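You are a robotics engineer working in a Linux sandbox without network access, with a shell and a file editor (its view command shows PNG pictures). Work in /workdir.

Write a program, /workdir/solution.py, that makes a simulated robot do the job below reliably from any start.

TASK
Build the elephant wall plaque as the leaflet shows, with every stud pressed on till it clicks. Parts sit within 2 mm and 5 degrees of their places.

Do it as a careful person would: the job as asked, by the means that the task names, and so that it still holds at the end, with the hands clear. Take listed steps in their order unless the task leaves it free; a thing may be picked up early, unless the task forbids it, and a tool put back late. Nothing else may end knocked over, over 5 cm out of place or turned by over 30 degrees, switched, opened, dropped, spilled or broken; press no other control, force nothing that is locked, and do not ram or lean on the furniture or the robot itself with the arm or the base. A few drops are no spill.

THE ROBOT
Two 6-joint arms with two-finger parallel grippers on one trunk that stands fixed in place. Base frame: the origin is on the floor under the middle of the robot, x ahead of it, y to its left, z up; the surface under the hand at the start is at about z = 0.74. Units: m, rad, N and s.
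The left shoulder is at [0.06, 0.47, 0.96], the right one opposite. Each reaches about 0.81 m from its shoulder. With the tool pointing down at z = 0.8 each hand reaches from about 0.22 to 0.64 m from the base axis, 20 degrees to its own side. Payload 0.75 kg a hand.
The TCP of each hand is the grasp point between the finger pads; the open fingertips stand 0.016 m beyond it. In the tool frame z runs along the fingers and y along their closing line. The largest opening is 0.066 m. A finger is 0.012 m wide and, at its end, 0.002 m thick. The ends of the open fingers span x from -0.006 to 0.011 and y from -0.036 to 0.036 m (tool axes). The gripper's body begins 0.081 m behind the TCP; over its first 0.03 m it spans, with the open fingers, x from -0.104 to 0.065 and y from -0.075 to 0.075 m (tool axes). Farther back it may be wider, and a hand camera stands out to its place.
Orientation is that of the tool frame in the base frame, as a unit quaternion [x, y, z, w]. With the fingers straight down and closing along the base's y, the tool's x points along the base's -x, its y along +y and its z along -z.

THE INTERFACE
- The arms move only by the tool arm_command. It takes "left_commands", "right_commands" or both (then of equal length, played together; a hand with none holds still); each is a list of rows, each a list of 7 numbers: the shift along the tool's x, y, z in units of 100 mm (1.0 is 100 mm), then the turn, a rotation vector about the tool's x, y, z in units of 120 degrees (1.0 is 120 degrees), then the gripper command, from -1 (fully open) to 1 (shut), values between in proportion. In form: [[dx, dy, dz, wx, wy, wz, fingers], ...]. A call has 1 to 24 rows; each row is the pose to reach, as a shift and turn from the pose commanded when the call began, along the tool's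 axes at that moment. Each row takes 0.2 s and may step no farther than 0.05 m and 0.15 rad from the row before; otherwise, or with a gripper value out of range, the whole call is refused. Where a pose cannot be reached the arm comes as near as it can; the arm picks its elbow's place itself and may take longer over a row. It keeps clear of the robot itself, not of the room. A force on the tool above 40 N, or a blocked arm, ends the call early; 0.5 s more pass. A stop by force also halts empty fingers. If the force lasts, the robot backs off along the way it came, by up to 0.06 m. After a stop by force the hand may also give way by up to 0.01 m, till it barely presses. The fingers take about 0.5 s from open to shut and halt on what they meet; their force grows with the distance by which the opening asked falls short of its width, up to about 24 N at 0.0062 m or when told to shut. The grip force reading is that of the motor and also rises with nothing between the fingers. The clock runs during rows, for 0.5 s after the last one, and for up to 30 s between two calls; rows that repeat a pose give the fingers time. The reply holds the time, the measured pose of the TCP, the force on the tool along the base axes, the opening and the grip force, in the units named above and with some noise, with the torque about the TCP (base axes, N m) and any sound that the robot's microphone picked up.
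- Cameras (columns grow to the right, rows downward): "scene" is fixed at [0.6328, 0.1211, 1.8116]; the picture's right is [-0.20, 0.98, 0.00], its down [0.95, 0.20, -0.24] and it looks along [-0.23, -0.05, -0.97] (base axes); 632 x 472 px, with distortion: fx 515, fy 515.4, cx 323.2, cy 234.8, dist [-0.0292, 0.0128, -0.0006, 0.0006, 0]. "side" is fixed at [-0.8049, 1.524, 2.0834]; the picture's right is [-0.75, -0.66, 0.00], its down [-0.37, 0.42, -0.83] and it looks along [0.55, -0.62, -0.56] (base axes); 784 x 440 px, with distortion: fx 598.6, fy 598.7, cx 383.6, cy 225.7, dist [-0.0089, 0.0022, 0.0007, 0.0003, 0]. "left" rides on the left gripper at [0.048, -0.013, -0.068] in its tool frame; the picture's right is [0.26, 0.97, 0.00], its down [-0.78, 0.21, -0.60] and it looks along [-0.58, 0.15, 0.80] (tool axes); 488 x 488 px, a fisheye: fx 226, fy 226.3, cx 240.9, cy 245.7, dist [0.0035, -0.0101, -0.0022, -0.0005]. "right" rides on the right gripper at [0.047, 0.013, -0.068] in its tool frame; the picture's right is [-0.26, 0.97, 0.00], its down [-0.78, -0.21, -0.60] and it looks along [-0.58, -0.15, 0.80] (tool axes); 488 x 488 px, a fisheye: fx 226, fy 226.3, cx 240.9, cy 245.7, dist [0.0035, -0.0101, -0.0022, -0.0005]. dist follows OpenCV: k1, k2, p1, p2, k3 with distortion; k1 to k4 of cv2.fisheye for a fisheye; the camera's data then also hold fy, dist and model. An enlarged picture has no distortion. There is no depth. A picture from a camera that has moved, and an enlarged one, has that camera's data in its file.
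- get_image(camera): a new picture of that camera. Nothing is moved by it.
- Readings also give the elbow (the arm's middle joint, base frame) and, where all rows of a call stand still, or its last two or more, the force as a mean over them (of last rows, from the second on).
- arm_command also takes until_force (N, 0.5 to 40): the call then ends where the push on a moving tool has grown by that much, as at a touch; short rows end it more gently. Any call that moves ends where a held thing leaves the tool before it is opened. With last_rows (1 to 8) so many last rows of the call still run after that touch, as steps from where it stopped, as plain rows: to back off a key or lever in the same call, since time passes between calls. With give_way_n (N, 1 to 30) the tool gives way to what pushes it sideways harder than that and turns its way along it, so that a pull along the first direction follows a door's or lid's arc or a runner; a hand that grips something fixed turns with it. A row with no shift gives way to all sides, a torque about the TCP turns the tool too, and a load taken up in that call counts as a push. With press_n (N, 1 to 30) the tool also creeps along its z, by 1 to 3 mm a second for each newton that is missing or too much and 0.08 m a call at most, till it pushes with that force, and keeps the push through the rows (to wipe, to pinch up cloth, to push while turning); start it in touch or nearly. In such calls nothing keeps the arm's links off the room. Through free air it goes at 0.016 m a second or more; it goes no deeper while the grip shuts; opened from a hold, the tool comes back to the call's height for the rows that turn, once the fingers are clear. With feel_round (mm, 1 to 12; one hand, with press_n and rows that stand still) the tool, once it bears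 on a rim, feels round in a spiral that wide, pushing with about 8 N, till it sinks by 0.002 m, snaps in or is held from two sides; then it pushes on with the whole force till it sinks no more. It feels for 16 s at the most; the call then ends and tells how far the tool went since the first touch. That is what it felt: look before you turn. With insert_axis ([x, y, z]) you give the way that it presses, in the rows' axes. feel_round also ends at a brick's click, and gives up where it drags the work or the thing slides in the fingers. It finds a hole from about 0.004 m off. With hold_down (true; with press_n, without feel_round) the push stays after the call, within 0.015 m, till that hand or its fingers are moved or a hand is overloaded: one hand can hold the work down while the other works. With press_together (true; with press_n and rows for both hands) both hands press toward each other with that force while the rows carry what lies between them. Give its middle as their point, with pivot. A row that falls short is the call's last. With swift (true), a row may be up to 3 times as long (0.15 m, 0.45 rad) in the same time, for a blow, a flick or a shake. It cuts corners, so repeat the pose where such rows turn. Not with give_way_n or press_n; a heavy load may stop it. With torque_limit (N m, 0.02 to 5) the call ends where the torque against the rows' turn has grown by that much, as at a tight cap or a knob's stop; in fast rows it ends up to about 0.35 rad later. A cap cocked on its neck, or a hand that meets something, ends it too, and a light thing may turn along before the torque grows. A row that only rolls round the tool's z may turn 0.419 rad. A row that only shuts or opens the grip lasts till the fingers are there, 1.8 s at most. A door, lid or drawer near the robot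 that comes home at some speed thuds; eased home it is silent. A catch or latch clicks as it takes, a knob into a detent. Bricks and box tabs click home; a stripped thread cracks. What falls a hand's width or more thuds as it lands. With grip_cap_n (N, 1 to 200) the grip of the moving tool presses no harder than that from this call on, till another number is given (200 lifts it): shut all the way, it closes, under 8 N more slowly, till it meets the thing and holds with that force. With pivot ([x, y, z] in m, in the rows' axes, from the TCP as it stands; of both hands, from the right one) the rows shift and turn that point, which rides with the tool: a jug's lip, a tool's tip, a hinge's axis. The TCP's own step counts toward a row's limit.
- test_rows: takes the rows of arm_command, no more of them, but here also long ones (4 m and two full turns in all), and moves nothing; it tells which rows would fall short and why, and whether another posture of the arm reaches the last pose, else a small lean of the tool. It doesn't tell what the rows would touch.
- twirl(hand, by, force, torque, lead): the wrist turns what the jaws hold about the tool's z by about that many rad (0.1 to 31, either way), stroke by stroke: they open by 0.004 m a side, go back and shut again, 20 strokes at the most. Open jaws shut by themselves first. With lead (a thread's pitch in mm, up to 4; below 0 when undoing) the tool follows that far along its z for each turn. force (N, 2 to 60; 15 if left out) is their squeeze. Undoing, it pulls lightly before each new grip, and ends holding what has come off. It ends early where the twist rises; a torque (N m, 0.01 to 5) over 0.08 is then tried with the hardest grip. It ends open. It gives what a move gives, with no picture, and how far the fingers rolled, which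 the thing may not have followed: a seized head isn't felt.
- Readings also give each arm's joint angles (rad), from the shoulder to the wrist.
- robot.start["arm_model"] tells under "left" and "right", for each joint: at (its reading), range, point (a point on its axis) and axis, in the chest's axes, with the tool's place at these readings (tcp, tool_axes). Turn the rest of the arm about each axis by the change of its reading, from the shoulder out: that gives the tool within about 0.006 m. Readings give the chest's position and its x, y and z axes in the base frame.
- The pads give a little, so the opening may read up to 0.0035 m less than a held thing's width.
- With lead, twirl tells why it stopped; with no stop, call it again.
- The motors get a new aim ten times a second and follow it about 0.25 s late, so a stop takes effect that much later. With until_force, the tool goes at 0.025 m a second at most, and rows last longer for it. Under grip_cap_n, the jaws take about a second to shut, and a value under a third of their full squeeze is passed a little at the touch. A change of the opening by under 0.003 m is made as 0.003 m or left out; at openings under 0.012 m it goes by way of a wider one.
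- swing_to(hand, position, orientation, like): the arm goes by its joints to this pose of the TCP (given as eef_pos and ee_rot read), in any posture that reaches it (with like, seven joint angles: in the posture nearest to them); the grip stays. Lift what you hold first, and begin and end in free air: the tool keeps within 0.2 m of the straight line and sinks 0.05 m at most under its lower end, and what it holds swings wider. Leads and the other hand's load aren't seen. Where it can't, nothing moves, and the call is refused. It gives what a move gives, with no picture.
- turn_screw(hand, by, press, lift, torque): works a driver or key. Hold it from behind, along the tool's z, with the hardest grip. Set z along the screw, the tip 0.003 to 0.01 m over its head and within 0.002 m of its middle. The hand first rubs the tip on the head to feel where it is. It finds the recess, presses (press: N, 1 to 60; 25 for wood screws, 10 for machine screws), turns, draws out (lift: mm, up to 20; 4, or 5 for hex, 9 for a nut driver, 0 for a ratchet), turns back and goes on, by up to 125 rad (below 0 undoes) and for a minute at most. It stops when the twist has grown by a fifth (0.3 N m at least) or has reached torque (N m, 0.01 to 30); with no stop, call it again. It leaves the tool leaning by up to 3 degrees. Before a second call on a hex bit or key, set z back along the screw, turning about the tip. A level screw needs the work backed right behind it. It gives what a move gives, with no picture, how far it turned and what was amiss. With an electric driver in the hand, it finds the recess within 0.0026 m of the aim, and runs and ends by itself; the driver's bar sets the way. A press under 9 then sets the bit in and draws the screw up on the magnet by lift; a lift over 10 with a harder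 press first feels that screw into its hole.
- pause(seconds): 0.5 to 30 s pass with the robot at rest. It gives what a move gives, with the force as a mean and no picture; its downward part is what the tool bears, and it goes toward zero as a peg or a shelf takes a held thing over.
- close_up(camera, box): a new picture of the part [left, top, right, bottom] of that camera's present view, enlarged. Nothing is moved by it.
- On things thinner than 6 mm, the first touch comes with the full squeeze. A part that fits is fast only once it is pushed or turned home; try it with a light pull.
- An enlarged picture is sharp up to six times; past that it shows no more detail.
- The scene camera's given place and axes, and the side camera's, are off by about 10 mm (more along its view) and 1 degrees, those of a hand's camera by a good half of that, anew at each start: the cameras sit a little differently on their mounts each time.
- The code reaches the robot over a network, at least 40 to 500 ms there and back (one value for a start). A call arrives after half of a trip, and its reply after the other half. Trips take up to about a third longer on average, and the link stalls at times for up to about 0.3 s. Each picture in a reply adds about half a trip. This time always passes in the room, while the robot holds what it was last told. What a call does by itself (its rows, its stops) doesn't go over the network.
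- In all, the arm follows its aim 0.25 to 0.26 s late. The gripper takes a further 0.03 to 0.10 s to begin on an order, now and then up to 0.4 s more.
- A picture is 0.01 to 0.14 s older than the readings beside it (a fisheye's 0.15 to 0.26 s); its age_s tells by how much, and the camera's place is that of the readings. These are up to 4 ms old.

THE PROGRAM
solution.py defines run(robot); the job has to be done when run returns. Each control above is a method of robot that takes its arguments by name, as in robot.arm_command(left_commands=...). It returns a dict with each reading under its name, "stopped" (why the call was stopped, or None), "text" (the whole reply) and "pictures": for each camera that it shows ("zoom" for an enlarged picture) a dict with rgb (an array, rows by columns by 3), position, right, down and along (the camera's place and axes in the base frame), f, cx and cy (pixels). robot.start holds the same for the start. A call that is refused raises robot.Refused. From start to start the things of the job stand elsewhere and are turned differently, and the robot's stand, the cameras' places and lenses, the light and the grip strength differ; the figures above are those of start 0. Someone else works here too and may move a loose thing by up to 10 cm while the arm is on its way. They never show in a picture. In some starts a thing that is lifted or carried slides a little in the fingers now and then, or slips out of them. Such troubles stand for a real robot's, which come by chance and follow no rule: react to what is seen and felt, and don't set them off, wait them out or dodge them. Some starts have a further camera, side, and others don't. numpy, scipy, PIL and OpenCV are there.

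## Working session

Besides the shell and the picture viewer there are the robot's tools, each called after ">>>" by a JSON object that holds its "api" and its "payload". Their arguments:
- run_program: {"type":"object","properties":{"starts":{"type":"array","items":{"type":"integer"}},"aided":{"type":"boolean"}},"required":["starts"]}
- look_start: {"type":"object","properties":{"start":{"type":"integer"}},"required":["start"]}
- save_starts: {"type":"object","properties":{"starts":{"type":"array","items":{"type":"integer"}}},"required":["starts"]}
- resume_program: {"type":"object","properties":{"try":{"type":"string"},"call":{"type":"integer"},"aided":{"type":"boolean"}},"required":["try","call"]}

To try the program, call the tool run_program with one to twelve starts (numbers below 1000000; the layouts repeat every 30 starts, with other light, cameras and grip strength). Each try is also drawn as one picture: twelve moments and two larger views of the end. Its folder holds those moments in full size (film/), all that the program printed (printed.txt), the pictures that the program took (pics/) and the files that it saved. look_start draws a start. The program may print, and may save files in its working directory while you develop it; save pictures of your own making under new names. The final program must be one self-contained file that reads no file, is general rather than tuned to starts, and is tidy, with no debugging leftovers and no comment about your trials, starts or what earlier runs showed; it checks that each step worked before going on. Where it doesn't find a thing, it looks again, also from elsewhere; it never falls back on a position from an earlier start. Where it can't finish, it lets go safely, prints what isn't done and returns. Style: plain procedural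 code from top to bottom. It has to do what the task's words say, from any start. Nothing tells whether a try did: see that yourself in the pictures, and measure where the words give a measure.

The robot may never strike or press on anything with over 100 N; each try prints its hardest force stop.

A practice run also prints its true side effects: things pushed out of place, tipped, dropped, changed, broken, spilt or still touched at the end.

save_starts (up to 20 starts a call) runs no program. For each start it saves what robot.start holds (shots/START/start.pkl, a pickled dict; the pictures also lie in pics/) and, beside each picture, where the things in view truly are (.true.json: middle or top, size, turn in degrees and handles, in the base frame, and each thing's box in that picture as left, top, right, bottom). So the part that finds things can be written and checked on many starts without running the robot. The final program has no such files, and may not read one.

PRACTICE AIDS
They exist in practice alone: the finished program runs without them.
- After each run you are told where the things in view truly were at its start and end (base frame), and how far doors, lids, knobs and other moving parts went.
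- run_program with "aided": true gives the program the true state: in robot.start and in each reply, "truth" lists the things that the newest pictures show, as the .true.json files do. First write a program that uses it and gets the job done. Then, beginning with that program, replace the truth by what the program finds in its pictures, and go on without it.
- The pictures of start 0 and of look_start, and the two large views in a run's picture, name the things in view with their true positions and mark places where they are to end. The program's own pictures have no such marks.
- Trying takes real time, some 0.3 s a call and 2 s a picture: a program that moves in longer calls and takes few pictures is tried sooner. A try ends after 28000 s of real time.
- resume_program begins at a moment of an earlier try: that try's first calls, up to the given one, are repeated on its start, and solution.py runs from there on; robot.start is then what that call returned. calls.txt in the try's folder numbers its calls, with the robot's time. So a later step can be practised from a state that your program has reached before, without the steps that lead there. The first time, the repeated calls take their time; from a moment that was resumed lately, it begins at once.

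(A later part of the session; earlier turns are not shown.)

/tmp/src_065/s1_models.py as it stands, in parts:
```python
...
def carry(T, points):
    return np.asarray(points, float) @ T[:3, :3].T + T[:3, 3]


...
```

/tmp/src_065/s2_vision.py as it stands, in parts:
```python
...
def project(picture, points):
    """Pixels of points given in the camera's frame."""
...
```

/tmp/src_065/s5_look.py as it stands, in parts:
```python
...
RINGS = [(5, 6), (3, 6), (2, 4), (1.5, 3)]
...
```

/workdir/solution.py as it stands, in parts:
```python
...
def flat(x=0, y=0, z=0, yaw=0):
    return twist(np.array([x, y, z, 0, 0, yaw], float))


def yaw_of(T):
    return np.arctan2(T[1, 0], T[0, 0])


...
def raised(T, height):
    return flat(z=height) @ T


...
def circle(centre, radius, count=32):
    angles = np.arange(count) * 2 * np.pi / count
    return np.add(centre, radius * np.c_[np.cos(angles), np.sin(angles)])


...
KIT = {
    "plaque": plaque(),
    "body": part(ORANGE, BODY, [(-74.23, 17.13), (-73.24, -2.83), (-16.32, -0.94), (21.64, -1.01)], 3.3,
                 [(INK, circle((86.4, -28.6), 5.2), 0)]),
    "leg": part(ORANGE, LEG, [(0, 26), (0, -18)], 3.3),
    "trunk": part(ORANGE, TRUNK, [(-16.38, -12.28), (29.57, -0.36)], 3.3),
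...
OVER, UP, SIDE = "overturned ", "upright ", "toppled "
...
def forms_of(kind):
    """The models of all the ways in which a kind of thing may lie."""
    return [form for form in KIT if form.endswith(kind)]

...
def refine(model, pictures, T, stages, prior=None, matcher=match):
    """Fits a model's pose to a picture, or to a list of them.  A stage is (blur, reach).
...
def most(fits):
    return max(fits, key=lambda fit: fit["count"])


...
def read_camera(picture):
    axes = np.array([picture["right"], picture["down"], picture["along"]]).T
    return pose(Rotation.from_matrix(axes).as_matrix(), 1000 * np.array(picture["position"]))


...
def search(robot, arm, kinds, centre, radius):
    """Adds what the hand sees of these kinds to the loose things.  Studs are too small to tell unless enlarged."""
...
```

```bash
cd /workdir && cat > dev/sheet.py <<'E'
import sys,glob,os
from PIL import Image, ImageDraw
run,a,b,kind,step=sys.argv[1],int(sys.argv[2]),int(sys.argv[3]),sys.argv[4],int(sys.argv[5])
fs=sorted([f for f in glob.glob(f'runs/{run}/pics/*.png') if a<=int(os.path.basename(f).split('_')[0])<=b and any(k in f.split('/')[-1] for k in kind.split(','))],key=lambda f:int(os.path.basename(f).split('_')[0]))[::step][:30]
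W=250;S=Image.new('RGB',(6*W,W*((len(fs)+5)//6)))
for i,f in enumerate(fs):
    im=Image.open(f).convert('RGB').resize((W,W));ImageDraw.Draw(im).text((3,3),os.path.basename(f)[:-4],fill=(0,255,255));S.paste(im,(i%6*W,i//6*W))
S.save(sys.argv[6])
E
ls runs/066_start88/pics | grep png | sort -n | sed -n '1,6p;330,336p' | tr '\n' ' '; grep -c . runs/066_start88/calls.txt; python - <<'E'
import json,glob
print(open('/workdir/runs/066_start88/pics/1024_zoom.json').read()[:400])
E
python dev/sheet.py 066_start88 1020 1260 zoom 1 /tmp/a.png; python dev/sheet.py 066_start115 60 420 left 2 /tmp/b.png
```

```text
000_left.png 000_right.png 000_scene.png 000_side.png 006_left.png 008_left.png 1124_right.png 1125_zoom.png 1131_right.png 1132_zoom.png 1136_right.png 1137_zoom.png 1139_right.png 3613
{"position": [0.3865, -0.3429, 0.8848], "right": [0.9407, -0.3111, -0.1354], "down": [-0.2815, -0.9384, 0.2002], "along": [-0.1894, -0.1502, -0.9704], "f": 1237.0, "cx": 178.3, "cy": 469.8, "age_s": 0.228}
```

View /tmp/a.png

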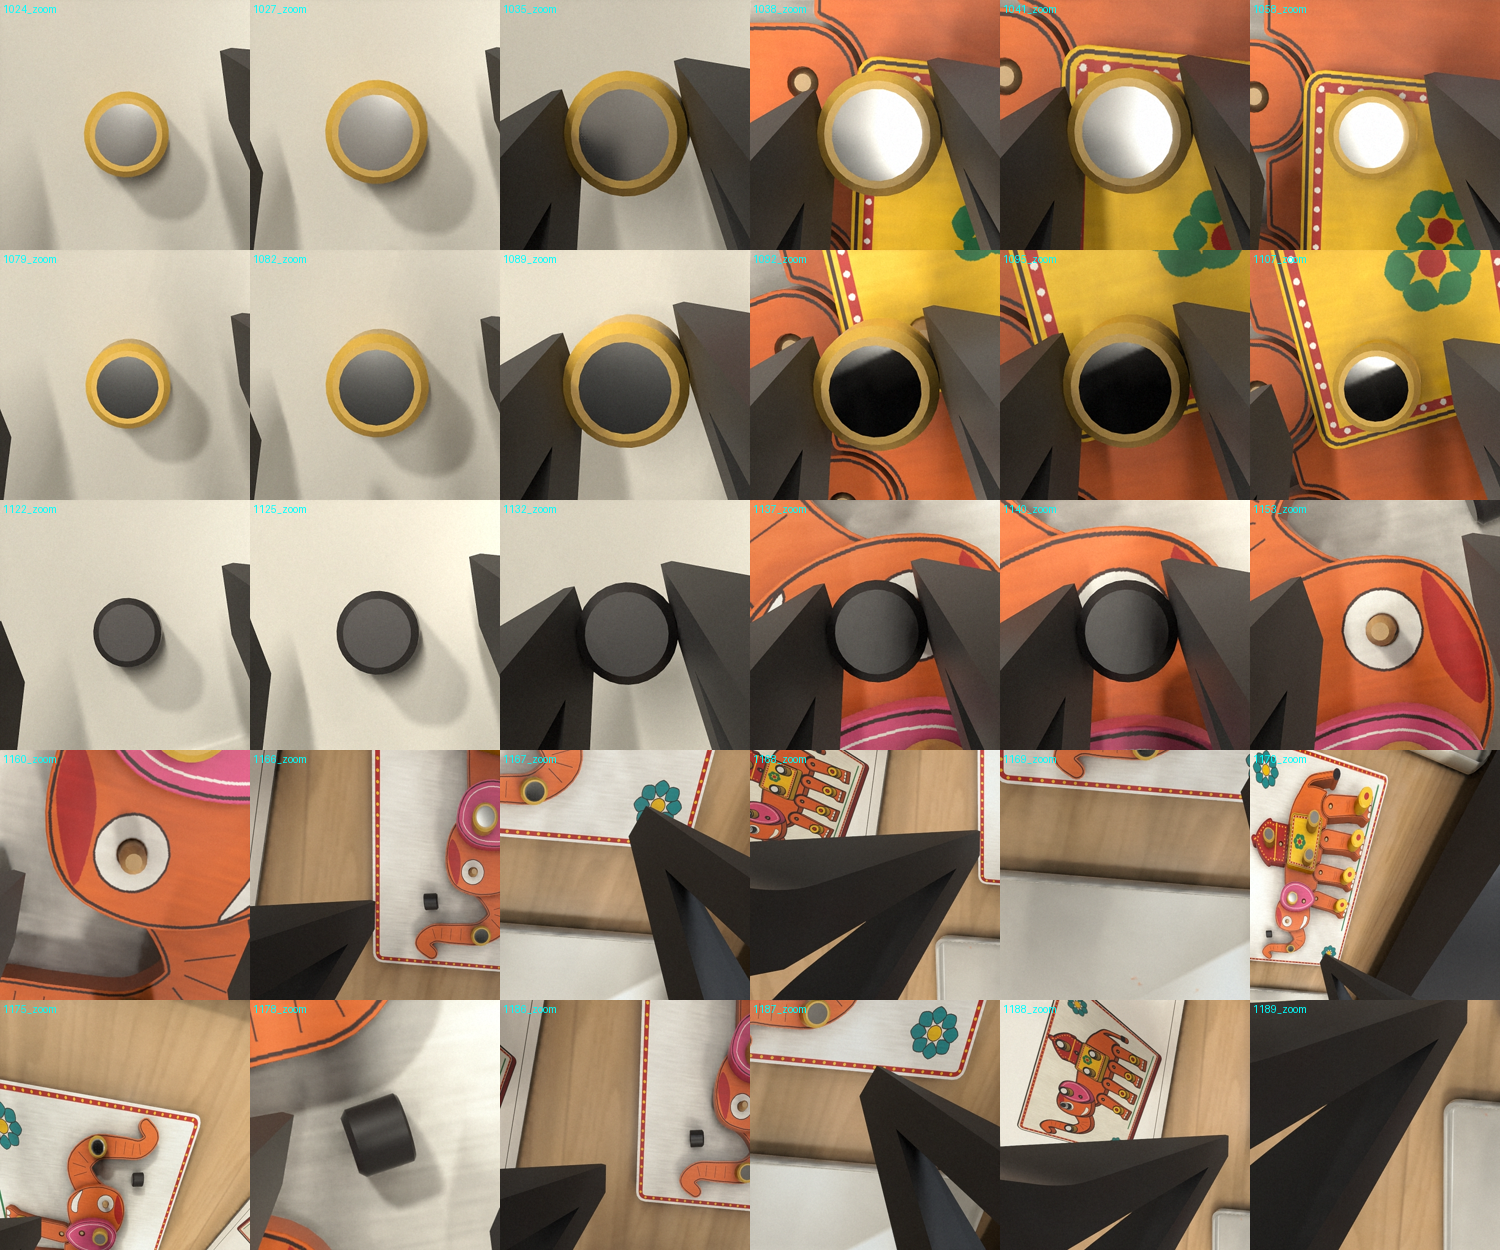

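View /tmp/b.png

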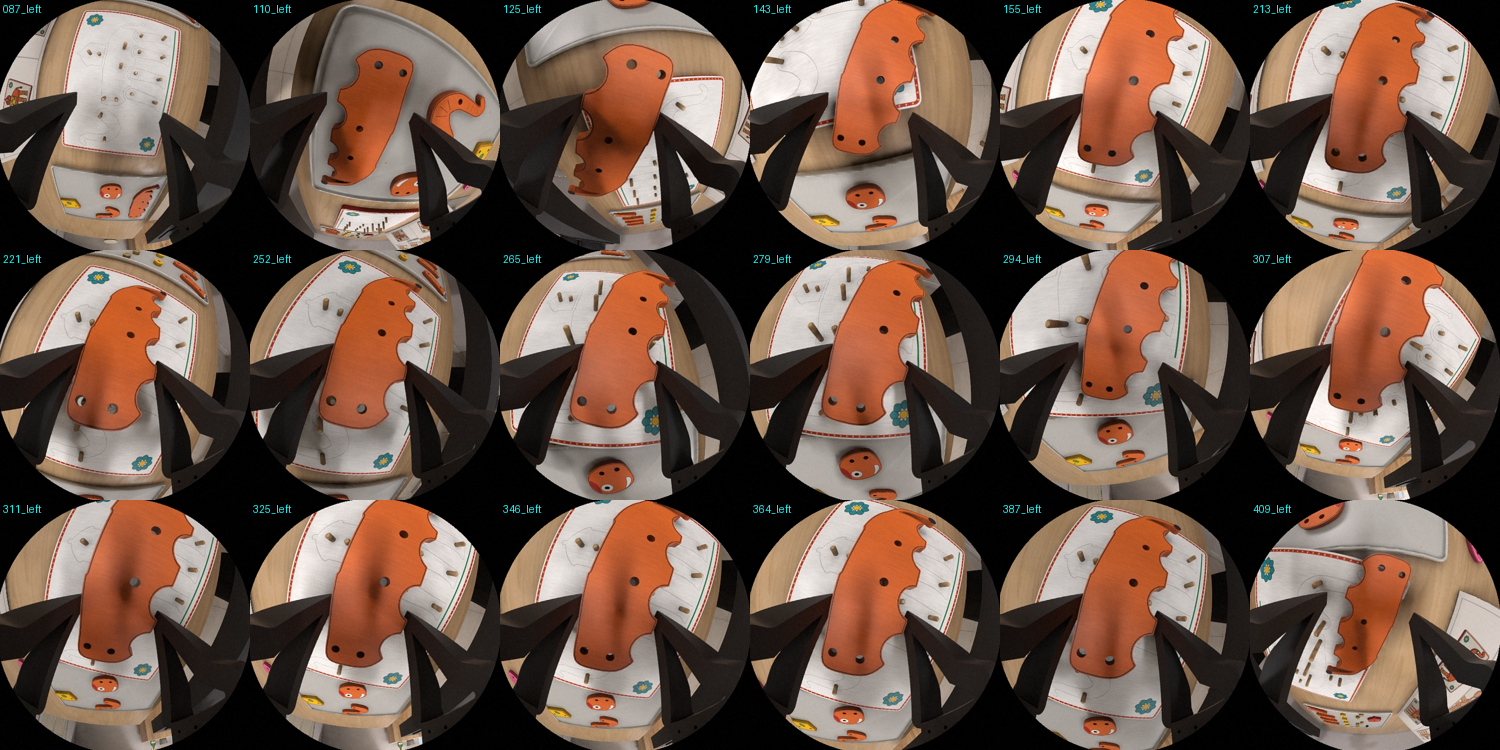

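```bash
cd /workdir && grep -v "#D$" src/s2_vision.py | sed -n 1,222p; grep -n "SIDE" src/s1_models.py src/s5_look.py src/s6_plan.py
```

```text
# ---------------------------------------------------------------- measuring in pictures

BLURS = 0.1 * 2 ** (np.arange(14) / 2)      # the blurs (mm) at which a model's profiles are kept
SPACINGS = 0.05 + 0.5 * BLURS               # the spacing of a profile's samples at each blur
HALF = 6                                    # a profile has this many samples to each side
WINDOW = np.hanning(2 * HALF + 5)[2:-2] / np.hanning(2 * HALF + 5)[2:-2].sum()


def project(picture, points):
    """Pixels of points given in the camera's frame."""
    x, y, z = np.moveaxis(points, -1, 0)
    k = picture.get("dist")
    if picture.get("model") == "fisheye":
        r = np.hypot(x, y) + 1e-9
        t = np.arctan2(r, z)
        scale = t * (1 + k[0] * t ** 2 + k[1] * t ** 4 + k[2] * t ** 6 + k[3] * t ** 8) / r
        scale = np.where(t < 1.3, scale, 1e3)
    else:
        scale = 1 / np.maximum(z, 1e-3)
        if k is not None:
            r2 = np.minimum((x * x + y * y) * scale ** 2, 1.5)
            scale = scale * (1 + k[0] * r2 + k[1] * r2 ** 2)
    pixels = np.stack([x * scale * picture["f"] + picture["cx"],
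                       y * scale * picture.get("fy", picture["f"]) + picture["cy"]], -1)
    return np.clip(pixels - 0.25 * (picture.get("model") == "fisheye"), -9999, 9999)


def within(picture, pixels, margin=2):
    height, width = picture["rgb"].shape[:2]
    inside = (pixels > margin).all(-1) & (pixels[..., 0] < width - 1 - margin) & (pixels[..., 1] < height - 1 - margin)
    if picture.get("model") == "fisheye":
        inside &= norm(pixels - [width / 2, height / 2], axis=-1) < 0.485 * width
    return inside


def sample(image, pixels):
    return cv2.remap(image, pixels.astype(np.float32), None, cv2.INTER_CUBIC, borderMode=cv2.BORDER_REPLICATE)


def blurred(picture, blur):
    if blur not in picture:
        picture[blur] = cv2.GaussianBlur(picture["rgb"].astype(np.float32), (0, 0), blur)
    return picture[blur]


def prepare(model):
    """Paints a model and keeps, for sites along all its marks, the colour profile across the mark."""
    grain, low = model["grain"], model["line"].min(0) - 30
    width, height = np.ceil((np.ptp(model["line"], axis=0) + 60) / grain).astype(int)
    canvas = np.full((height, width, 3), model.get("around", model["colour"]), np.uint8)
    dots, lengthwise = model.get("dots", (np.zeros((0, 2)), np.zeros((0, 2))))
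    for colour, shape, stroke in ([(model["colour"], model["line"], 0)] + model["marks"]
                                  + [(YELLOW, circle(dot, 1.0), 0) for dot in dots]):
        corners = [np.round((shape - low) / grain * 16).astype(np.int32)]
        if stroke:
            cv2.polylines(canvas, corners, True, colour, round(stroke / grain) - 1, cv2.LINE_8, 4)
        else:
            cv2.fillPoly(canvas, corners, colour, cv2.LINE_8, 4)
    sites, normals = [], []
    for colour, shape, stroke in model["marks"]:
        points, across = walk(shape, model["step"])
        for side in ((-0.5, 0.5) if stroke > 1 else (0,)):
            sites.append(points + side * stroke * across)
            normals.append(across)
    sites, first = np.unique(np.vstack(sites), axis=0, return_index=True)
    normals = np.vstack([np.vstack(normals)[first], lengthwise, lengthwise])
    repeating = np.arange(len(normals)) >= len(sites)
    sites = np.vstack([sites, dots - lengthwise, dots + lengthwise])
    profiles, channels = [], []
    for blur, step in zip(BLURS, SPACINGS):
        while blur > 3 * grain:
            canvas, grain = cv2.pyrDown(canvas), 2 * grain
        offsets = np.arange(-HALF, HALF + 1) * step
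        image = cv2.GaussianBlur(canvas, (0, 0), 0.95 * blur / grain)
        cuts = sample(image, (sites[:, None] + offsets[:, None] * normals[:, None] - low) / grain).astype(float)
        cuts -= np.einsum("nlc,l->nc", cuts, WINDOW)[:, None]
        channels.append(np.einsum("nlc,l->nc", cuts ** 2, WINDOW).argmax(1))
        profiles.append(cuts[np.arange(len(sites)), :, channels[-1]])
    model.update(sites=lifted(sites), normals=lifted(normals), repeating=repeating,
                 profiles=np.array(profiles), channels=np.array(channels))


def match(model, picture, T, blur, reach):
    """Slides each site's profile along its normal.  T is the model's pose in the camera's frame."""
    sites, normals = model["sites"], model["normals"]
    pixels, size = pixel_sizes(picture, T, sites, normals)
    level = np.round(2 * np.log2(np.maximum(size, 1e-3) * np.hypot(blur, 1.0) / BLURS[0])).astype(int)
    aliased = model["repeating"] & ((reach > 4) | (level > 6))
    use = np.flatnonzero(within(picture, pixels, 5) & (level < len(BLURS)) & ~aliased)
    level = np.maximum(level[use], 0)
    template = model["profiles"][level, use]
    contrast = np.sqrt(template ** 2 @ WINDOW)
    keep = contrast > 4
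    use, level, template, contrast = use[keep], level[keep], template[keep], contrast[keep]
    if len(use) < 8:
        return None
    sites, normals, step = sites[use], normals[use], SPACINGS[level]
    offsets = np.arange(-HALF - reach, HALF + reach + 1) * step[:, None]
    pixels = project(picture, carry(T, sites[:, None] + offsets[..., None] * normals[:, None]))
    cuts = sample(blurred(picture, blur), pixels)[np.arange(len(use)), :, model["channels"][level, use]]
    cuts = sliding_window_view(cuts, 2 * HALF + 1, axis=1)
    spread = np.maximum(cuts ** 2 @ WINDOW - (cuts @ WINDOW) ** 2, 0) + (0.12 * contrast[:, None]) ** 2 + 1
    scores = np.einsum("nkl,nl->nk", cuts, template * WINDOW) / np.sqrt(spread) / contrast[:, None]
    scores *= within(picture, pixels[:, HALF:-HALF], 4)
    return {"use": use, "scores": scores, "step": step, "size": size[use], "slopes": slopes(T, sites, normals)}


def likeness(picture, colour):
    """How well each pixel has this hue, from 0 (grey, or another hue) to 1.  For black: how dark it is."""
    if colour not in picture:
        rgb = blurred(picture, 0.5) + 1
        if colour == BLACK:
            like = 1.25 - rgb.max(-1) / np.percentile(rgb.max(-1), 70) * 1.25
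        else:
            hue = np.divide(colour, sum(colour))
            like = 1 - norm(rgb / rgb.sum(-1, keepdims=True) - hue, axis=-1) / norm(hue - 1 / 3)
        picture[colour] = np.clip(like, 0, 1).astype(np.float32)
    return picture[colour]


def likeness_at(picture, colour, points):
    return sample(likeness(picture, colour), project(picture, carry(inv(picture["pose"]), points))[None])


def match_outline(model, picture, T, blur, reach):
    """Seeks the edge of a thing's colour: at its top or at its foot, whichever the camera sees outermost."""
    eye, rims, normals = inv(T)[:3, 3], model["rims"], model["outward"]
    seen = (rims - eye) * eye[2] / (eye[2] - rims[..., 2:])
    sites = rims[(seen * normals).sum(-1).argmax(0), np.arange(len(normals))]
    pixels, size = pixel_sizes(picture, T, sites, normals)
    use = np.flatnonzero(within(picture, pixels, 5) & (size < 5))
    if len(use) < 8:
        return None
    sites, normals, size = sites[use], normals[use], size[use]
    step = np.maximum(size, 0.15) * blur / 2
    offsets = np.arange(-3 - reach, 4 + reach) * step[:, None]
    pixels = project(picture, carry(T, sites[:, None] + offsets[..., None] * normals[:, None]))
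    cuts = sample(likeness(picture, model["colour"]), pixels)
    fall = sliding_window_view(cuts, 7, axis=1) @ np.array([2, 3, 2, 0, -2, -3, -2]) / 7
    ground = cuts.min(1, keepdims=True).clip(0, 0.45)
    scores = np.tanh(3.5 * fall / (1 - ground)) * within(picture, pixels[:, 3:-3], 4)
    return {"use": use, "scores": scores, "step": step, "size": size, "slopes": slopes(T, sites, normals)}


def match_rings(model, picture, T, blur, reach):
    """Seeks edges as steps of any colour: for a stud, whose sides mirror what is round it, and for bare wood."""
    sites, normals, eye = model["sites"], model["normals"], inv(T)[:3, 3]
    pixels, size = pixel_sizes(picture, T, sites, normals)
    facing = ((eye - sites) * normals).sum(1) / (eye[2] - sites[:, 2])
    use = np.flatnonzero(within(picture, pixels, 5) & (size < 1) & (facing > np.where(sites[:, 2] < -5, 0.06, -0.7)))
    if len(use) < 8:
        return None
    sites, normals, step = sites[use], normals[use], size[use] * blur / 2
    offsets = np.arange(-3 - reach, 4 + reach) * step[:, None]
    pixels = project(picture, carry(T, sites[:, None] + offsets[..., None] * normals[:, None]))
    cuts = np.sqrt(np.maximum(sample(blurred(picture, blur), pixels), 0) + 8)
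    fall = norm(sliding_window_view(cuts, 7, axis=1) @ np.array([1, 2, 2, 0, -2, -2, -1]) / 5, axis=-1)
    scores = fall / (fall + 0.06) * within(picture, pixels[:, 3:-3], 4)
    return {"use": use, "scores": scores, "step": step, "size": size[use], "slopes": slopes(T, sites, normals)}


def pixel_sizes(picture, T, sites, normals):
    """The sites' pixels, and how many mm along each normal a pixel spans."""
    pixels = project(picture, carry(T, sites))
    across = project(picture, carry(T, sites + 0.1 * normals)) - pixels
    along = project(picture, carry(T, sites + 0.1 * np.cross(normals, (0, 0, 1)))) - pixels
    return pixels, 0.1 * norm(along, axis=1) / (np.abs(across[:, 0] * along[:, 1] - across[:, 1] * along[:, 0]) + 1e-9)


def slopes(T, sites, normals):
    """How far each site seems to move along its normal for a small twist of the model."""
    rays = sites - inv(T)[:3, 3]
    pull = normals.copy()
    pull[:, 2] = -(normals * rays).sum(1) / rays[:, 2]
    return np.c_[pull, np.cross(sites, pull)]


def peaks(found, nearness):
    """The offset (mm) and the score of each site's best match, near ones preferred."""
    scores = found["scores"]
    reach = scores.shape[1] // 2
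    left, middle, right = scores[:, :-2], scores[:, 1:-1], scores[:, 2:]
    merit = np.where((middle >= left) & (middle >= right), middle, -1) - nearness * np.abs(np.arange(1 - reach, reach))
    rows, best = np.arange(len(scores)), merit.argmax(1)
    a, b, c = left[rows, best], middle[rows, best], right[rows, best]
    offset = best + 1 - reach + np.clip(0.5 * (a - c) / np.minimum(a - 2 * b + c, -1e-6), -0.5, 0.5)
    return offset * found["step"], np.where(merit[rows, best] > -1, b, 0)


def refine(model, pictures, T, stages, prior=None, matcher=match):
    """Fits a model's pose to a picture, or to a list of them.  A stage is (blur, reach).

    prior is (pose, the spread of each part of a twist from it).  The result has the pose T, the number
    and share of the sites that agree with it, and its covariance."""
    pictures = pictures if isinstance(pictures, list) else [pictures]
    fit = {"T": T, "count": 0, "share": 0.0, "cov": np.eye(6) * 1e4}
    for blur, reach in stages:
        found = [matcher(model, picture, inv(picture["pose"]) @ T, blur, reach) for picture in pictures]
        found = [f for f in found if f]
        if not found:
            return dict(fit, count=0, share=0.0)
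        offset, score = np.hstack([peaks(f, 0.15 / reach) for f in found])
        unit = np.concatenate([np.maximum(f["size"] * np.hypot(blur, 1), 0.12) for f in found])
        rows, offset = np.vstack([f["slopes"] for f in found]) / unit[:, None], offset / unit
        trust = np.clip((score - 0.55) / 0.35, 0, 1)
        stiff = 1 / np.square(prior[1] if prior else (50, 50, 50, 0.3, 0.3, 0.3))
        home = untwist(inv(T) @ prior[0]) if prior else np.zeros(6)
        change = np.zeros(6)
        for scale in np.geomspace(0.4 * reach, 0.35, 8):
            weight = trust / (1 + ((offset - rows @ change) / scale) ** 2 / 2) ** 2
            normal = rows.T @ (rows * weight[:, None]) + np.diag(stiff)
            change = np.linalg.solve(normal, rows.T @ (weight * offset) + stiff * home)
        T = T @ twist(change)
        good = (np.abs(offset - rows @ change) < 0.8) & (score > 0.7)
        fit = {"T": T, "count": int(good.sum()), "share": good.mean(), "cov": inv(normal)}
    return fit


def most(fits):
    return max(fits, key=lambda fit: fit["count"])
src/s1_models.py:241:OVER, UP, SIDE = "overturned ", "upright ", "toppled "
src/s1_models.py:245:            for word, form in ((OVER, upended), (SIDE, toppled))})
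src/s5_look.py:262:            enough = 0.45 if kind.startswith(SIDE) else 0.65
```

```bash
cd /workdir && python - <<'E'
import re
s=open('solution.py').read()
for name in ['shoot','zoom','measure','stud_model','side_model','stud','on_side','seek_dropped','search','resting_places','plan','grasps','taking_costs']:
    m=re.search(r'^def %s\(.*?(?=^\S)'%name+'',s,re.S|re.M)
    m=re.search(r'^def %s\(.*?\n\n\n'%name,s,re.S|re.M)
    if m: print(m.group(0).rstrip()+'\n')
E
sed -n '/^def .*stud/,/^KIT/p' src/s1_models.py | head -80; grep -n "black" src/*.py
```

```text
def shoot(robot, arm):
    """A picture from a hand's camera, with the joint angles and the camera's true pose."""
    picture = robot.get_image(camera=arm["hand"])["pictures"][arm["hand"]]
    picture["q"] = arm["q"] = solve(arm["told"], read_camera(picture) @ inv(arm["mount"]), arm["q"])
    picture["pose"] = tool(arm) @ arm["camera"]
    return picture

def zoom(robot, arm, points):
    """An enlarged picture of these points from a hand's camera."""
    pixels = project(arm["lens"], carry(inv(tool(arm) @ arm["camera"]), points))
    middle = np.clip((pixels.min(0) + pixels.max(0)) / 2, 60, 428)
    half = np.clip(np.ptp(pixels, axis=0).max() / 2 + 10, 42, min(120, middle.min(), 487 - middle.max()))
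    picture = robot.close_up(camera=arm["hand"], box=np.r_[middle - half, middle + half].astype(int).tolist())
    picture = picture["pictures"]["zoom"]
    told = forward(arm["told"], arm["q"])[0] @ arm["mount"]
    picture["pose"] = tool(arm) @ arm["camera"] @ inv(told) @ read_camera(picture)
    return picture

def measure(robot, arm, picture, kind, T, spread):
    """Fits a thing near the pose T in a picture and then in enlargements.  Returns its pose, or None."""
    model = KIT[kind]
    prior = (T, np.r_[spread[:5], 1e-4] if "radius" in model else spread)
    fit = refine(model, picture, T, OUTLINE, prior, match_outline)
    rims = carry(fit["T"] if fit["share"] > 0.4 else T, model["rims"].reshape(-1, 3))
    pixels = project(picture, carry(inv(picture["pose"]), rims))
    aside = norm(pixels - 243, axis=1)
    rims, pixels = (points[aside < max(165, aside.min() + 50)] for points in (rims, pixels))
    along = pixels[:, np.ptp(pixels, axis=0).argmax()]
    halves = along > (along.min() + along.max()) / 2
    zooms = [zoom(robot, arm, points) for points in ([rims[halves], rims[~halves]] if np.ptp(along) > 200 else [rims])]
    fit = most(refine(model, zooms, start, [(6, 8), (3, 6), (2, 4)], prior, match_outline) for start in (T, fit["T"]))
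    fit = fit_closely(model, zooms, T, np.array(spread), fit["T"])
    sure = fit["share"] > (0.35 if "marks" in model else 0.55) and fit["count"] > 0.25 * len(model["sites"])
    return fit["T"] if sure else None

def stud(colour, radius, thick, bevel, inlay=0):
    """A round stud with a bevelled top, which may bear a disc of another colour."""
    round_ = circle((0, 0), 1, 48)
    rims = np.array([lifted(round_ * r, z) for r, z in ((radius - bevel, 0), (radius, -bevel), (radius, -thick))])
    outward, rings = lifted(round_), list(rims)
    if inlay:
        rings.append(lifted(round_ * inlay))
        rims = np.concatenate([rims, np.tile(rings[-1], (3, 1, 1))], 1)
        outward = np.vstack([outward, -outward])
    return {"colour": colour, "edge": round_ * radius, "thick": thick, "rims": rims, "outward": outward,
            "sites": np.vstack(rings), "normals": np.tile(lifted(round_), (len(rings), 1)),
            "holes": np.zeros((1, 2)), "radius": radius, "inlay": inlay}

def seek_dropped(robot, arm, picture, kind, centre, radius):
    """Finds a part that has fallen, whichever way it lies and whatever on: by its edges, then in enlargements."""
    found, seen = [], [thing["T"] for thing in WORK["loose"] if thing["merit"] > WELL_SEEN]
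    hinted = [hint for form in forms_of(kind) for hint in edge_hints(picture, form, centre, radius)]
    for score, form, T in sorted(hinted, key=lambda hint: -hint[0] * credit(*hint[1:])):
        if len(found) < 4 and all(norm(gap(other, T)[:2]) > 12 for other in seen):
            seen.append(T)
            model = KIT[form]
            closer = zoom(robot, arm, carry(T, model["rims"][0]))
            fit = most(fit_closely(model, [closer], start, ASKEW, start) for start in (T, T @ flat(yaw=np.pi)))
            painted = np.percentile(likeness_at(closer, model["colour"], carry(fit["T"], inner_edge(model))), 30)
            merit = np.sqrt(score) * fit["share"] * credit(form, fit["T"])
            sure = fit["share"] > 0.55 and painted > min(0.6, 1.3 - fit["share"])
            found.append({"kind": form, "T": fit["T"], "merit": merit * sure})
    return [thing for thing in sorted(found, key=lambda thing: -thing["merit"])[:1] if thing["merit"]]

def search(robot, arm, kinds, centre, radius):
    """Adds what the hand sees of these kinds to the loose things.  Studs are too small to tell unless enlarged."""
    picture = shoot(robot, arm)
    studs = [kind for kind in kinds if "radius" in KIT[kind]]
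    parts = [kind for kind in kinds if "marks" in KIT[kind]]
    WORK["loose"] = distinct(WORK["loose"] + seek(picture, parts, centre, radius))
    for kind in parts:
        if kind in WORK["dropped"] and lacking(kind):
            WORK["loose"] = distinct(WORK["loose"] + seek_dropped(robot, arm, picture, kind, centre, min(radius, 170)))
    specks = [hint for kind in studs for hint in hints(picture, kind, centre, radius)]
    specks = [poses[0][:3, 3] for _, poses in sorted(specks, key=lambda hint: -hint[0])]
    specks.sort(key=lambda p: p[2] > WORK["plaque"][2, 3] + 15)
    for _ in range(6):
        seen = [thing for thing in WORK["loose"] + fitted() if thing["merit"] > WELL_SEEN]
        specks = [p for p in specks if not any(covers(thing, p, 6) and not bears(thing, p) for thing in seen)]
        if not specks or not any(lacking(kind) for kind in studs):
            break
        near = np.array([p for p in specks if norm(p - specks[0]) < 100])
        middle = near[0] + np.clip((near.min(0) + near.max(0)) / 2 - near[0], -40, 40)
        closer = zoom(robot, arm, middle + lifted(circle((0, 0), 70)))
        forms = [form for kind in studs for form in forms_of(kind) if form == kind or kind in WORK["dropped"]]
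        WORK["loose"] = distinct(WORK["loose"] + seek(closer, forms, middle, 80))
        specks = [p for p in specks if norm((p - middle)[:2]) > 60]

def resting_places(kind, points):
    """Poses on the plaque, or on its first layer of parts, where a thing can be laid down for another grip."""
    model, places = KIT[kind], []
    heights = np.full((400, 400), -9, np.float32)
    for shape, place in [(KIT["plaque"]["line"], flat())] + [(KIT[other]["edge"], at) for other, at in WORK["fitted"]]:
        cv2.fillPoly(heights, [np.round(carry(place, lifted(shape))[:, :2]).astype(np.int32) + 200], place[2, 3])
    for x, y, z in sorted(carry(inv(WORK["plaque"]), points).tolist(), key=lambda point: point[2]):
        if z > heights[tuple(np.clip([round(y) + 200, round(x) + 200], 0, 399))] + 2:
            cv2.circle(heights, (round(x) + 200, round(y) + 200), 1, z, -1)
    middle = model["edge"].mean(0)
    ground = lifted(np.vstack([(model["edge"][::2] - middle) * share + middle for share in (1, 0.7, 0.35)]))
    for level in (0, THICK):
        free = cv2.distanceTransform((heights < level + 1).astype(np.uint8), cv2.DIST_L2, 3)
        firm = cv2.erode((heights > level - 1).astype(np.uint8), np.ones((5, 5)))
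        for x in np.linspace(-132, 132, 19):
            for y in np.linspace(-88, 88, 13):
                for yaw in np.radians(np.arange(0, 360, 30) if "marks" in model else [0]):
                    place = flat(x, y, level + model["thick"], yaw)
                    spots = tuple(np.clip(carry(place, ground)[:, 1::-1].T + 200, 0, 399).astype(int))
                    borne = firm[spots] > 0
                    if (borne.mean() > (0.5 if "marks" in model else 0.97) and free[spots].min() > 7
                            and norm(ground[borne, :2].mean(0) - middle) < 4):
                        places.append(place)
    return places

def plan(thing, place):
    """The best first leg of a thing's way: cost, arm, grasp, and the place on the plaque where that leg ends."""
    kind, points = thing["kind"], obstacles(thing)
    own = grasps(kind)[2]
    take = {hand: taking_costs(arm, thing, points) for hand, arm in ARMS.items()}
    give = {hand: cheapest_end(arm, kind, place, points, 1) for hand, arm in ARMS.items()}
    options = [(take[hand] + give[hand], hand, place) for hand in ARMS]
    if min(costs.min() for costs, _, _ in options) > 5:
        rests = resting_places(kind, points)
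        shoulders = [arm["true"]["points"][1] for arm in ARMS.values()]
        rests.sort(key=lambda rest: norm((WORK["plaque"] @ rest)[:3, 3] - shoulders, axis=1).max())
        for rest in rests[:60] + rests[60::len(rests) // 40 + 1]:
            there = {hand: cheapest_end(arm, kind, rest, points, 0.3) for hand, arm in ARMS.items()}
            second = min((own + there[hand] + give[hand]).min() for hand in ARMS)
            options += [(take[hand] + there[hand] + second + 3, hand, rest) for hand in ARMS]
    costs, hand, end = min(options, key=lambda option: option[0].min())
    return costs.min(), ARMS[hand], costs.argmin(), end

def grasps(kind):
    """The tool's poses in a thing's frame, with their widths and costs.

    The fingertips stay above its foot, and near its holes, where a rubbing pin can't tip it."""
    model = KIT[kind]
    if "grasps" not in model:
        found = []
        hold, usual = model.get("hold", model["thick"]), list(model.get("leans", LEANS))
        for middle, angle, width, unsure in model.get("pinches") or pinches(model):
            lever = (middle - model["holes"].mean(0)) @ [np.sin(angle), -np.cos(angle)]
            for lean in usual + [lean for lean in np.r_[LEANS, FAR_LEANS] if lean not in usual]:
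                T = leaning((0, 0, 0), angle - np.pi / 2, lean)
                tip = np.r_[middle + 2.5 * T[:2, 2], 2.3 + 6.5 * abs(np.sin(lean)) - hold]
                cost = (lean / (0.27 if lean > 0 else 0.5)) ** 2 + (lever / 14) ** 2 + unsure + max(0, width - 54) / 4
                found.append((pose(T[:3, :3], tip - T[:3, :3] @ TIP), width, cost + LAST_RESORT * (lean not in usual)))
        model["grasps"] = [np.array(column) for column in zip(*found)]
    return model["grasps"]

def taking_costs(arm, thing, points, margin=1):
    """The cost of each way to pick up a loose thing."""
    kind = thing["kind"]
    return (grasps(kind)[2] + grasp_costs(arm, kind, thing["T"], points, 0.3, margin) + thing.get("rim", 0)
            + SHUNNED.get((kind, arm["hand"]), 0))

def stud(colour, radius, thick, bevel, inlay=0):
    """A round stud with a bevelled top, which may bear a disc of another colour."""
    round_ = circle((0, 0), 1, 48)
    rims = np.array([lifted(round_ * r, z) for r, z in ((radius - bevel, 0), (radius, -bevel), (radius, -thick))])
    outward, rings = lifted(round_), list(rims)
    if inlay:
        rings.append(lifted(round_ * inlay))
        rims = np.concatenate([rims, np.tile(rings[-1], (3, 1, 1))], 1)
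        outward = np.vstack([outward, -outward])
    return {"colour": colour, "edge": round_ * radius, "thick": thick, "rims": rims, "outward": outward,
            "sites": np.vstack(rings), "normals": np.tile(lifted(round_), (len(rings), 1)),
            "holes": np.zeros((1, 2)), "radius": radius, "inlay": inlay}


def upended(model):
    """A stud that stands on its top and shows its countersunk bore."""
    radius, round_ = model["radius"], circle((0, 0), 1, 48)
    rings = [lifted(r * round_, z) for r, z in ((radius - CHAMFER, 0), (radius, -CHAMFER), (4.15, 0), (3.2, -1))]
    return dict(stud(model["colour"], radius, model["thick"], CHAMFER), sites=np.vstack(rings),
                normals=np.tile(lifted(round_), (4, 1)), leans=np.radians([-35, 36]))


def toppled(model):
    """A stud that lies on its side, its top toward x."""
    radius, half = model["radius"], model["thick"] / 2 + 0.15
    side = np.array([(0, CHAMFER), (CHAMFER, 0), (2 * half - BEVEL, 0), (2 * half, BEVEL)]) * [1, -1] + [-half, radius]
    edge, outward = walk(np.vstack([side * [1, -1], side[::-1]]), 0.7)
    girth, turns = np.interp(edge[:, 0], *side.T), np.linspace(-1, 1, 10)[:, None]
    angle = np.arccos(np.clip(edge[:, 1] / girth, -1, 1))
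    angles = np.where(np.abs(outward[:, 0]) > 0.9, angle * np.sign(turns), angle + turns)
    rims = np.stack(np.broadcast_arrays(edge[:, 0], girth * np.cos(angles), girth * np.sin(angles) - radius), -1)
    arcs = [(x, r * np.sin(a), r * np.cos(a) - radius) for x, r in side for a in np.linspace(-0.9, 0.9, 20)]
    flanks = [(x, sign * (0.9 * radius + 0.55), -5) for sign in (1, -1) for x in np.linspace(-4, 3.5, 10)]
    normals = np.repeat([(-1, 0), (1, 0), (0, 1), (0, -1)], [40, 40, 10, 10], 0)
    return {"colour": model["colour"], "edge": edge, "thick": 2 * radius, "holes": np.zeros((1, 2)), "rims": rims,
            "outward": lifted(outward), "sites": np.array(arcs + flanks), "normals": lifted(normals),
            "leans": np.radians([-35, -22, 24, 36]), "hold": 2 * radius + 1,
            "pinches": [((0, 0), angle, 2 * radius, 0) for angle in (np.pi / 2, -np.pi / 2)]}


def plaque():
    corners = ((140, 96), (-140, 96), (-140, -96), (140, -96))
    band = np.vstack([circle(corner, 4)[np.arange(8 * k, 8 * k + 9) % 32] for k, corner in enumerate(corners)])
    dots, across = walk(np.roll(band, -9, 0), 7.0227, first=0.931)
    marks = [(RED, band, 3.3), (GREEN, box(-70.2, -91.3, 136, -89.1), 0)]
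    for centre in ((118, 74), (-118, -74)):
        shapes = [(TEAL, carry(flat(*centre, 0, k * np.pi / 4), lifted(PETAL))[:, :2]) for k in range(8)]
        for colour, shape in shapes + [(YELLOW, circle(centre, 5))]:
            marks += [(colour, shape, 0), (INK, shape, 0.45)]
    return {"colour": WHITE, "around": WOOD, "line": box(-148, -104, 148, 104), "marks": marks, "step": 3.0,
            "edge": box(-148, -104, 148, 104), "grain": 0.1, "dots": (dots, across[:, ::-1] * [1, -1])}


KIT = {
src/s1_models.py:238:    "black stud": stud(BLACK, 6.5, 10.7, BEVEL),
src/s1_models.py:271:    + [("mirror stud", 2, ["front back"]), ("mirror stud", 2, ["rear back"]), ("black stud", 2, ["eye"])]
src/s2_vision.py:110:    """How well each pixel has this hue, from 0 (grey, or another hue) to 1.  For black: how dark it is."""
src/s5_look.py:248:    """How far a sighting is to be trusted.  Shadows pass for black, and some sightings weren't borne out before."""
```

```bash
cd /workdir && cat > dev/z1.py <<'E'
import sys,json,numpy as np
from PIL import Image
exec(open('solution.py').read())
def load(run,n):
    p=json.load(open(f'runs/{run}/pics/{n}_zoom.json')); p['rgb']=np.array(Image.open(f'runs/{run}/pics/{n}_zoom.png').convert('RGB'))
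    p['pose']=read_camera(p); return p
if __name__=='__main__':
  for n in sys.argv[1:]:
    closer=load('066_start88',n); h,w=closer['rgb'].shape[:2]
    ray=closer['pose'][:3,:3]@[(w*0.5-closer['cx'])/closer['f'],(h*0.52-closer['cy'])/closer['f'],1]
    for dist in (150,155,162):
      middle=closer['pose'][:3,3]+ray/norm(ray)*dist
      out=[]
      for form in forms_of('black stud'):
        model, free = KIT[form], form.startswith(SIDE); fits=[]
        for yaw in np.radians(np.arange(0, 360 if free else 1, 30)):
            T = raised(flat(*middle, yaw), model["thick"] / 2)
            prior = (T, (6, 6, 5, 0.01, 0.01, 0.3 if free else 1e-4))
            r = refine(model, closer, T, [(10, 12), (6, 8), (3, 6), (2, 4)], prior, match_outline); rough=r['T']
            starts = [rough @ flat(*spot) for spot in np.vstack([(0, 0), circle((0, 0), 0.8, 4)])]
            f=most(refine(model, closer, T, RINGS, prior, match_rings) for T in starts)
            fits.append((round(f['share'],2),round(r['share'],2),round(np.degrees(yaw_of(f['T']))),round(np.degrees(yaw_of(rough))),round(f['T'][2,3]-T[2,3],1)))
        print(n,dist,form,[tuple(float(x) for x in f) for f in sorted(fits,reverse=True)[:4]])
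E
time python dev/z1.py 1178; grep -n "def fit_closely" -A22 src/s5_look.py | grep -v "#D$"; grep -n "^RINGS\|^OUTLINE" src/*.py; python - <<'E'
import glob,json,os
out=[]
for f in glob.glob('/workdir/runs/066_start88/pics/*_zoom.json'):
    n=int(os.path.basename(f).split('_')[0])
    if n>1170 and json.load(open(f))['f']>1000: out.append((n,int(json.load(open(f))['f'])))
print(sorted(out)[:60])
E
```

```text
1178 150 black stud [(0.36, 0.17, 0.0, 0.0, 4.3)]
1178 150 overturned black stud [(0.29, 0.12, 0.0, 0.0, 3.2)]
1178 150 toppled black stud [(0.56, 0.59, -73.0, -71.0, 15.3), (0.54, 0.67, 108.0, 108.0, 9.7), (0.53, 0.61, 108.0, 107.0, 9.7), (0.5, 0.44, -164.0, -164.0, 0.5)]
1178 155 black stud [(0.39, 0.21, 0.0, 0.0, 1.9)]
1178 155 overturned black stud [(0.28, 0.21, 0.0, 0.0, 5.2)]
1178 155 toppled black stud [(0.56, 0.42, -164.0, -164.0, -1.9), (0.52, 0.15, 107.0, 91.0, -6.2), (0.49, 0.44, -72.0, -72.0, 3.9), (0.48, 0.45, 108.0, 107.0, -5.2)]
1178 162 black stud [(0.31, 0.21, 0.0, 0.0, 5.7)]
1178 162 overturned black stud [(0.29, 0.21, 0.0, 0.0, 5.8)]
1178 162 toppled black stud [(0.56, 0.41, -72.0, -71.0, 3.0), (0.53, 0.47, 107.0, 107.0, -3.4), (0.52, 0.47, 107.0, 108.0, -3.5), (0.48, 0.42, -162.0, -161.0, 3.4)]
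426:def fit_closely(model, zooms, T, spread, rough):
427-    """Fits a thing's marks or rings.  A poor fit is tried from other starts, and at last with the thing askew."""
428-    marked = "marks" in model
429-    matcher, stages = (match, CLOSE_MARKS) if marked else (match_rings, RINGS)
430-    turns = np.array([1, 1, 1, 1, 1, 1e-3 if "radius" in model else 1])
431-    starts = [(rough, stages)]
432-    if "radius" not in model:
433-        starts += [(T, stages[1:]), (T, [(4, 8), (3, 6)] + stages)]
434-    fit = most(refine(model, zooms, *start, (T, turns * spread), matcher) for start in starts)
435-    for spot in np.vstack([circle((0, 0), radius, 6 * radius) for radius in ([2] if marked else [1, 2, 3, 4])]):
436-        if fit["share"] < 0.78:
437-            fit = most([fit, refine(model, zooms, T @ flat(*spot), stages, (T, turns * spread), matcher)])
438-    askew, prior, foot = fit, (T, turns * ASKEW), flat(z=-model["thick"])
439-    stages = [(8, 12), (6, 8), (3, 8)][:2 + marked] + stages
440-    for scatter in np.random.default_rng(0).normal(size=(16 if marked else 100, 6)):
441-        if askew["share"] < 0.7 or (askew is not fit and askew["share"] < 0.8):
442-            start = T @ foot @ twist(scatter * prior[1] * np.repeat([0.3, 1], 3)) @ inv(foot)
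443-            if marked:
444-                start = refine(model, zooms, start, [(8, 10), (5, 8), (3, 6)], prior, match_outline)["T"]
445-            askew = most([askew, refine(model, zooms, start, stages, prior, matcher)])
446-    return askew if askew["count"] > 1.25 * fit["count"] and askew["share"] > 0.62 else fit
447-
448-
src/s5_look.py:9:OUTLINE = [(3, 10), (2, 6), (1.4, 4)]
src/s5_look.py:10:RINGS = [(5, 6), (3, 6), (2, 4), (1.5, 3)]
[(1178, 1211), (1289, 1015), (1408, 1206), (1480, 1026), (1523, 1012), (1641, 1227), (1708, 1028), (1749, 1015), (1866, 1080), (1976, 1004), (2097, 1201), (2206, 1013), (2324, 1199), (2393, 1030), (2432, 1015), (2551, 1233), (2619, 1030), (2660, 1015), (2776, 1069), (2848, 1027), (2884, 1020), (3063, 1028), (3103, 1022), (3223, 1217), (3296, 1028), (3336, 1018), (3452, 1181), (3522, 1018), (3561, 1020), (3677, 1240)]
real	0m2.154s
user	0m1.834s
sys	0m0.199s
```

```bash
cd /workdir && cat > dev/z2.py <<'E'
exec(open('dev/z1.py').read().split("if __name__")[0])
tiles=[]
for n in [1178,1408,1641,2097,2324,2551,3223,3452]:
    closer=load('066_start88',n); h,w=closer['rgb'].shape[:2]
    ray=closer['pose'][:3,:3]@[(w*0.5-closer['cx'])/closer['f'],(h*0.52-closer['cy'])/closer['f'],1]
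    middle=closer['pose'][:3,3]+ray/norm(ray)*152
    model=KIT['toppled black stud']; fits=[]
    for yaw in np.radians(np.arange(0, 360, 30)):
        T = raised(flat(*middle, yaw), model["thick"] / 2)
        prior = (T, (6, 6, 5, 0.01, 0.01, 0.3))
        rough = refine(model, closer, T, [(10, 12), (6, 8), (3, 6), (2, 4)], prior, match_outline)['T']
        starts = [rough @ flat(*spot) for spot in np.vstack([(0, 0), circle((0, 0), 0.8, 4)])]
        fits.append(most(refine(model, closer, T, RINGS, prior, match_rings) for T in starts))
    f=max(fits,key=lambda f:f['share'])
    im=cv2.resize((255*(closer['rgb']/255)**0.55).astype(np.uint8),None,fx=2,fy=2,interpolation=cv2.INTER_CUBIC)
    px=2*project(closer,carry(inv(closer['pose'])@f['T'],model['sites']))
    for p in px: cv2.circle(im,tuple(np.round(p+0.5).astype(int)),1,(255,0,0),-1)
    c=np.clip(px.mean(0).astype(int),180,np.array(im.shape[1::-1])-180); t=im[c[1]-180:c[1]+180,c[0]-180:c[0]+180].copy()
    cv2.putText(t,'%d %.2f %d'%(n,f['share'],np.degrees(yaw_of(f['T']))),(5,20),0,0.6,(0,0,255),2); tiles.append(t)
    print(n,closer['rgb'].shape,middle.round(),[(round(float(g['share']),2),round(np.degrees(yaw_of(g['T'])))) for g in sorted(fits,key=lambda f:-f['share'])[:5]])
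Image.fromarray(np.vstack([np.hstack(tiles[:4]),np.hstack(tiles[4:])])).save('/tmp/a.png')
E
python dev/z2.py
```

```text
1178 (488, 488, 3) [427. 126. 737.] [(0.57, 108), (0.53, -73), (0.49, 107), (0.49, -164), (0.47, -73)]
1408 (488, 488, 3) [426. 123. 737.] [(0.49, 16), (0.47, 107), (0.44, -170), (0.4, -139), (0.36, 162)]
1641 (488, 488, 3) [488. -95. 737.] [(0.46, 7), (0.45, 143), (0.45, 179), (0.43, -91), (0.41, 91)]
2097 (488, 488, 3) [385. 118. 759.] [(0.59, 151), (0.5, -135), (0.45, -164), (0.43, -36), (0.4, 47)]
2324 (488, 488, 3) [426. 124. 735.] [(0.49, -76), (0.46, -73), (0.45, -165), (0.43, 106), (0.4, -164)]
2551 (488, 488, 3) [484. -98. 735.] [(0.47, 8), (0.47, 175), (0.47, 178), (0.45, 92), (0.45, -170)]
3223 (488, 488, 3) [425. 122. 735.] [(0.55, -74), (0.42, -172), (0.41, 108), (0.4, 108), (0.37, 141)]
3452 (488, 488, 3) [430. 119. 733.] [(0.5, -70), (0.43, 112), (0.39, -73), (0.37, 78), (0.35, 18)]
```

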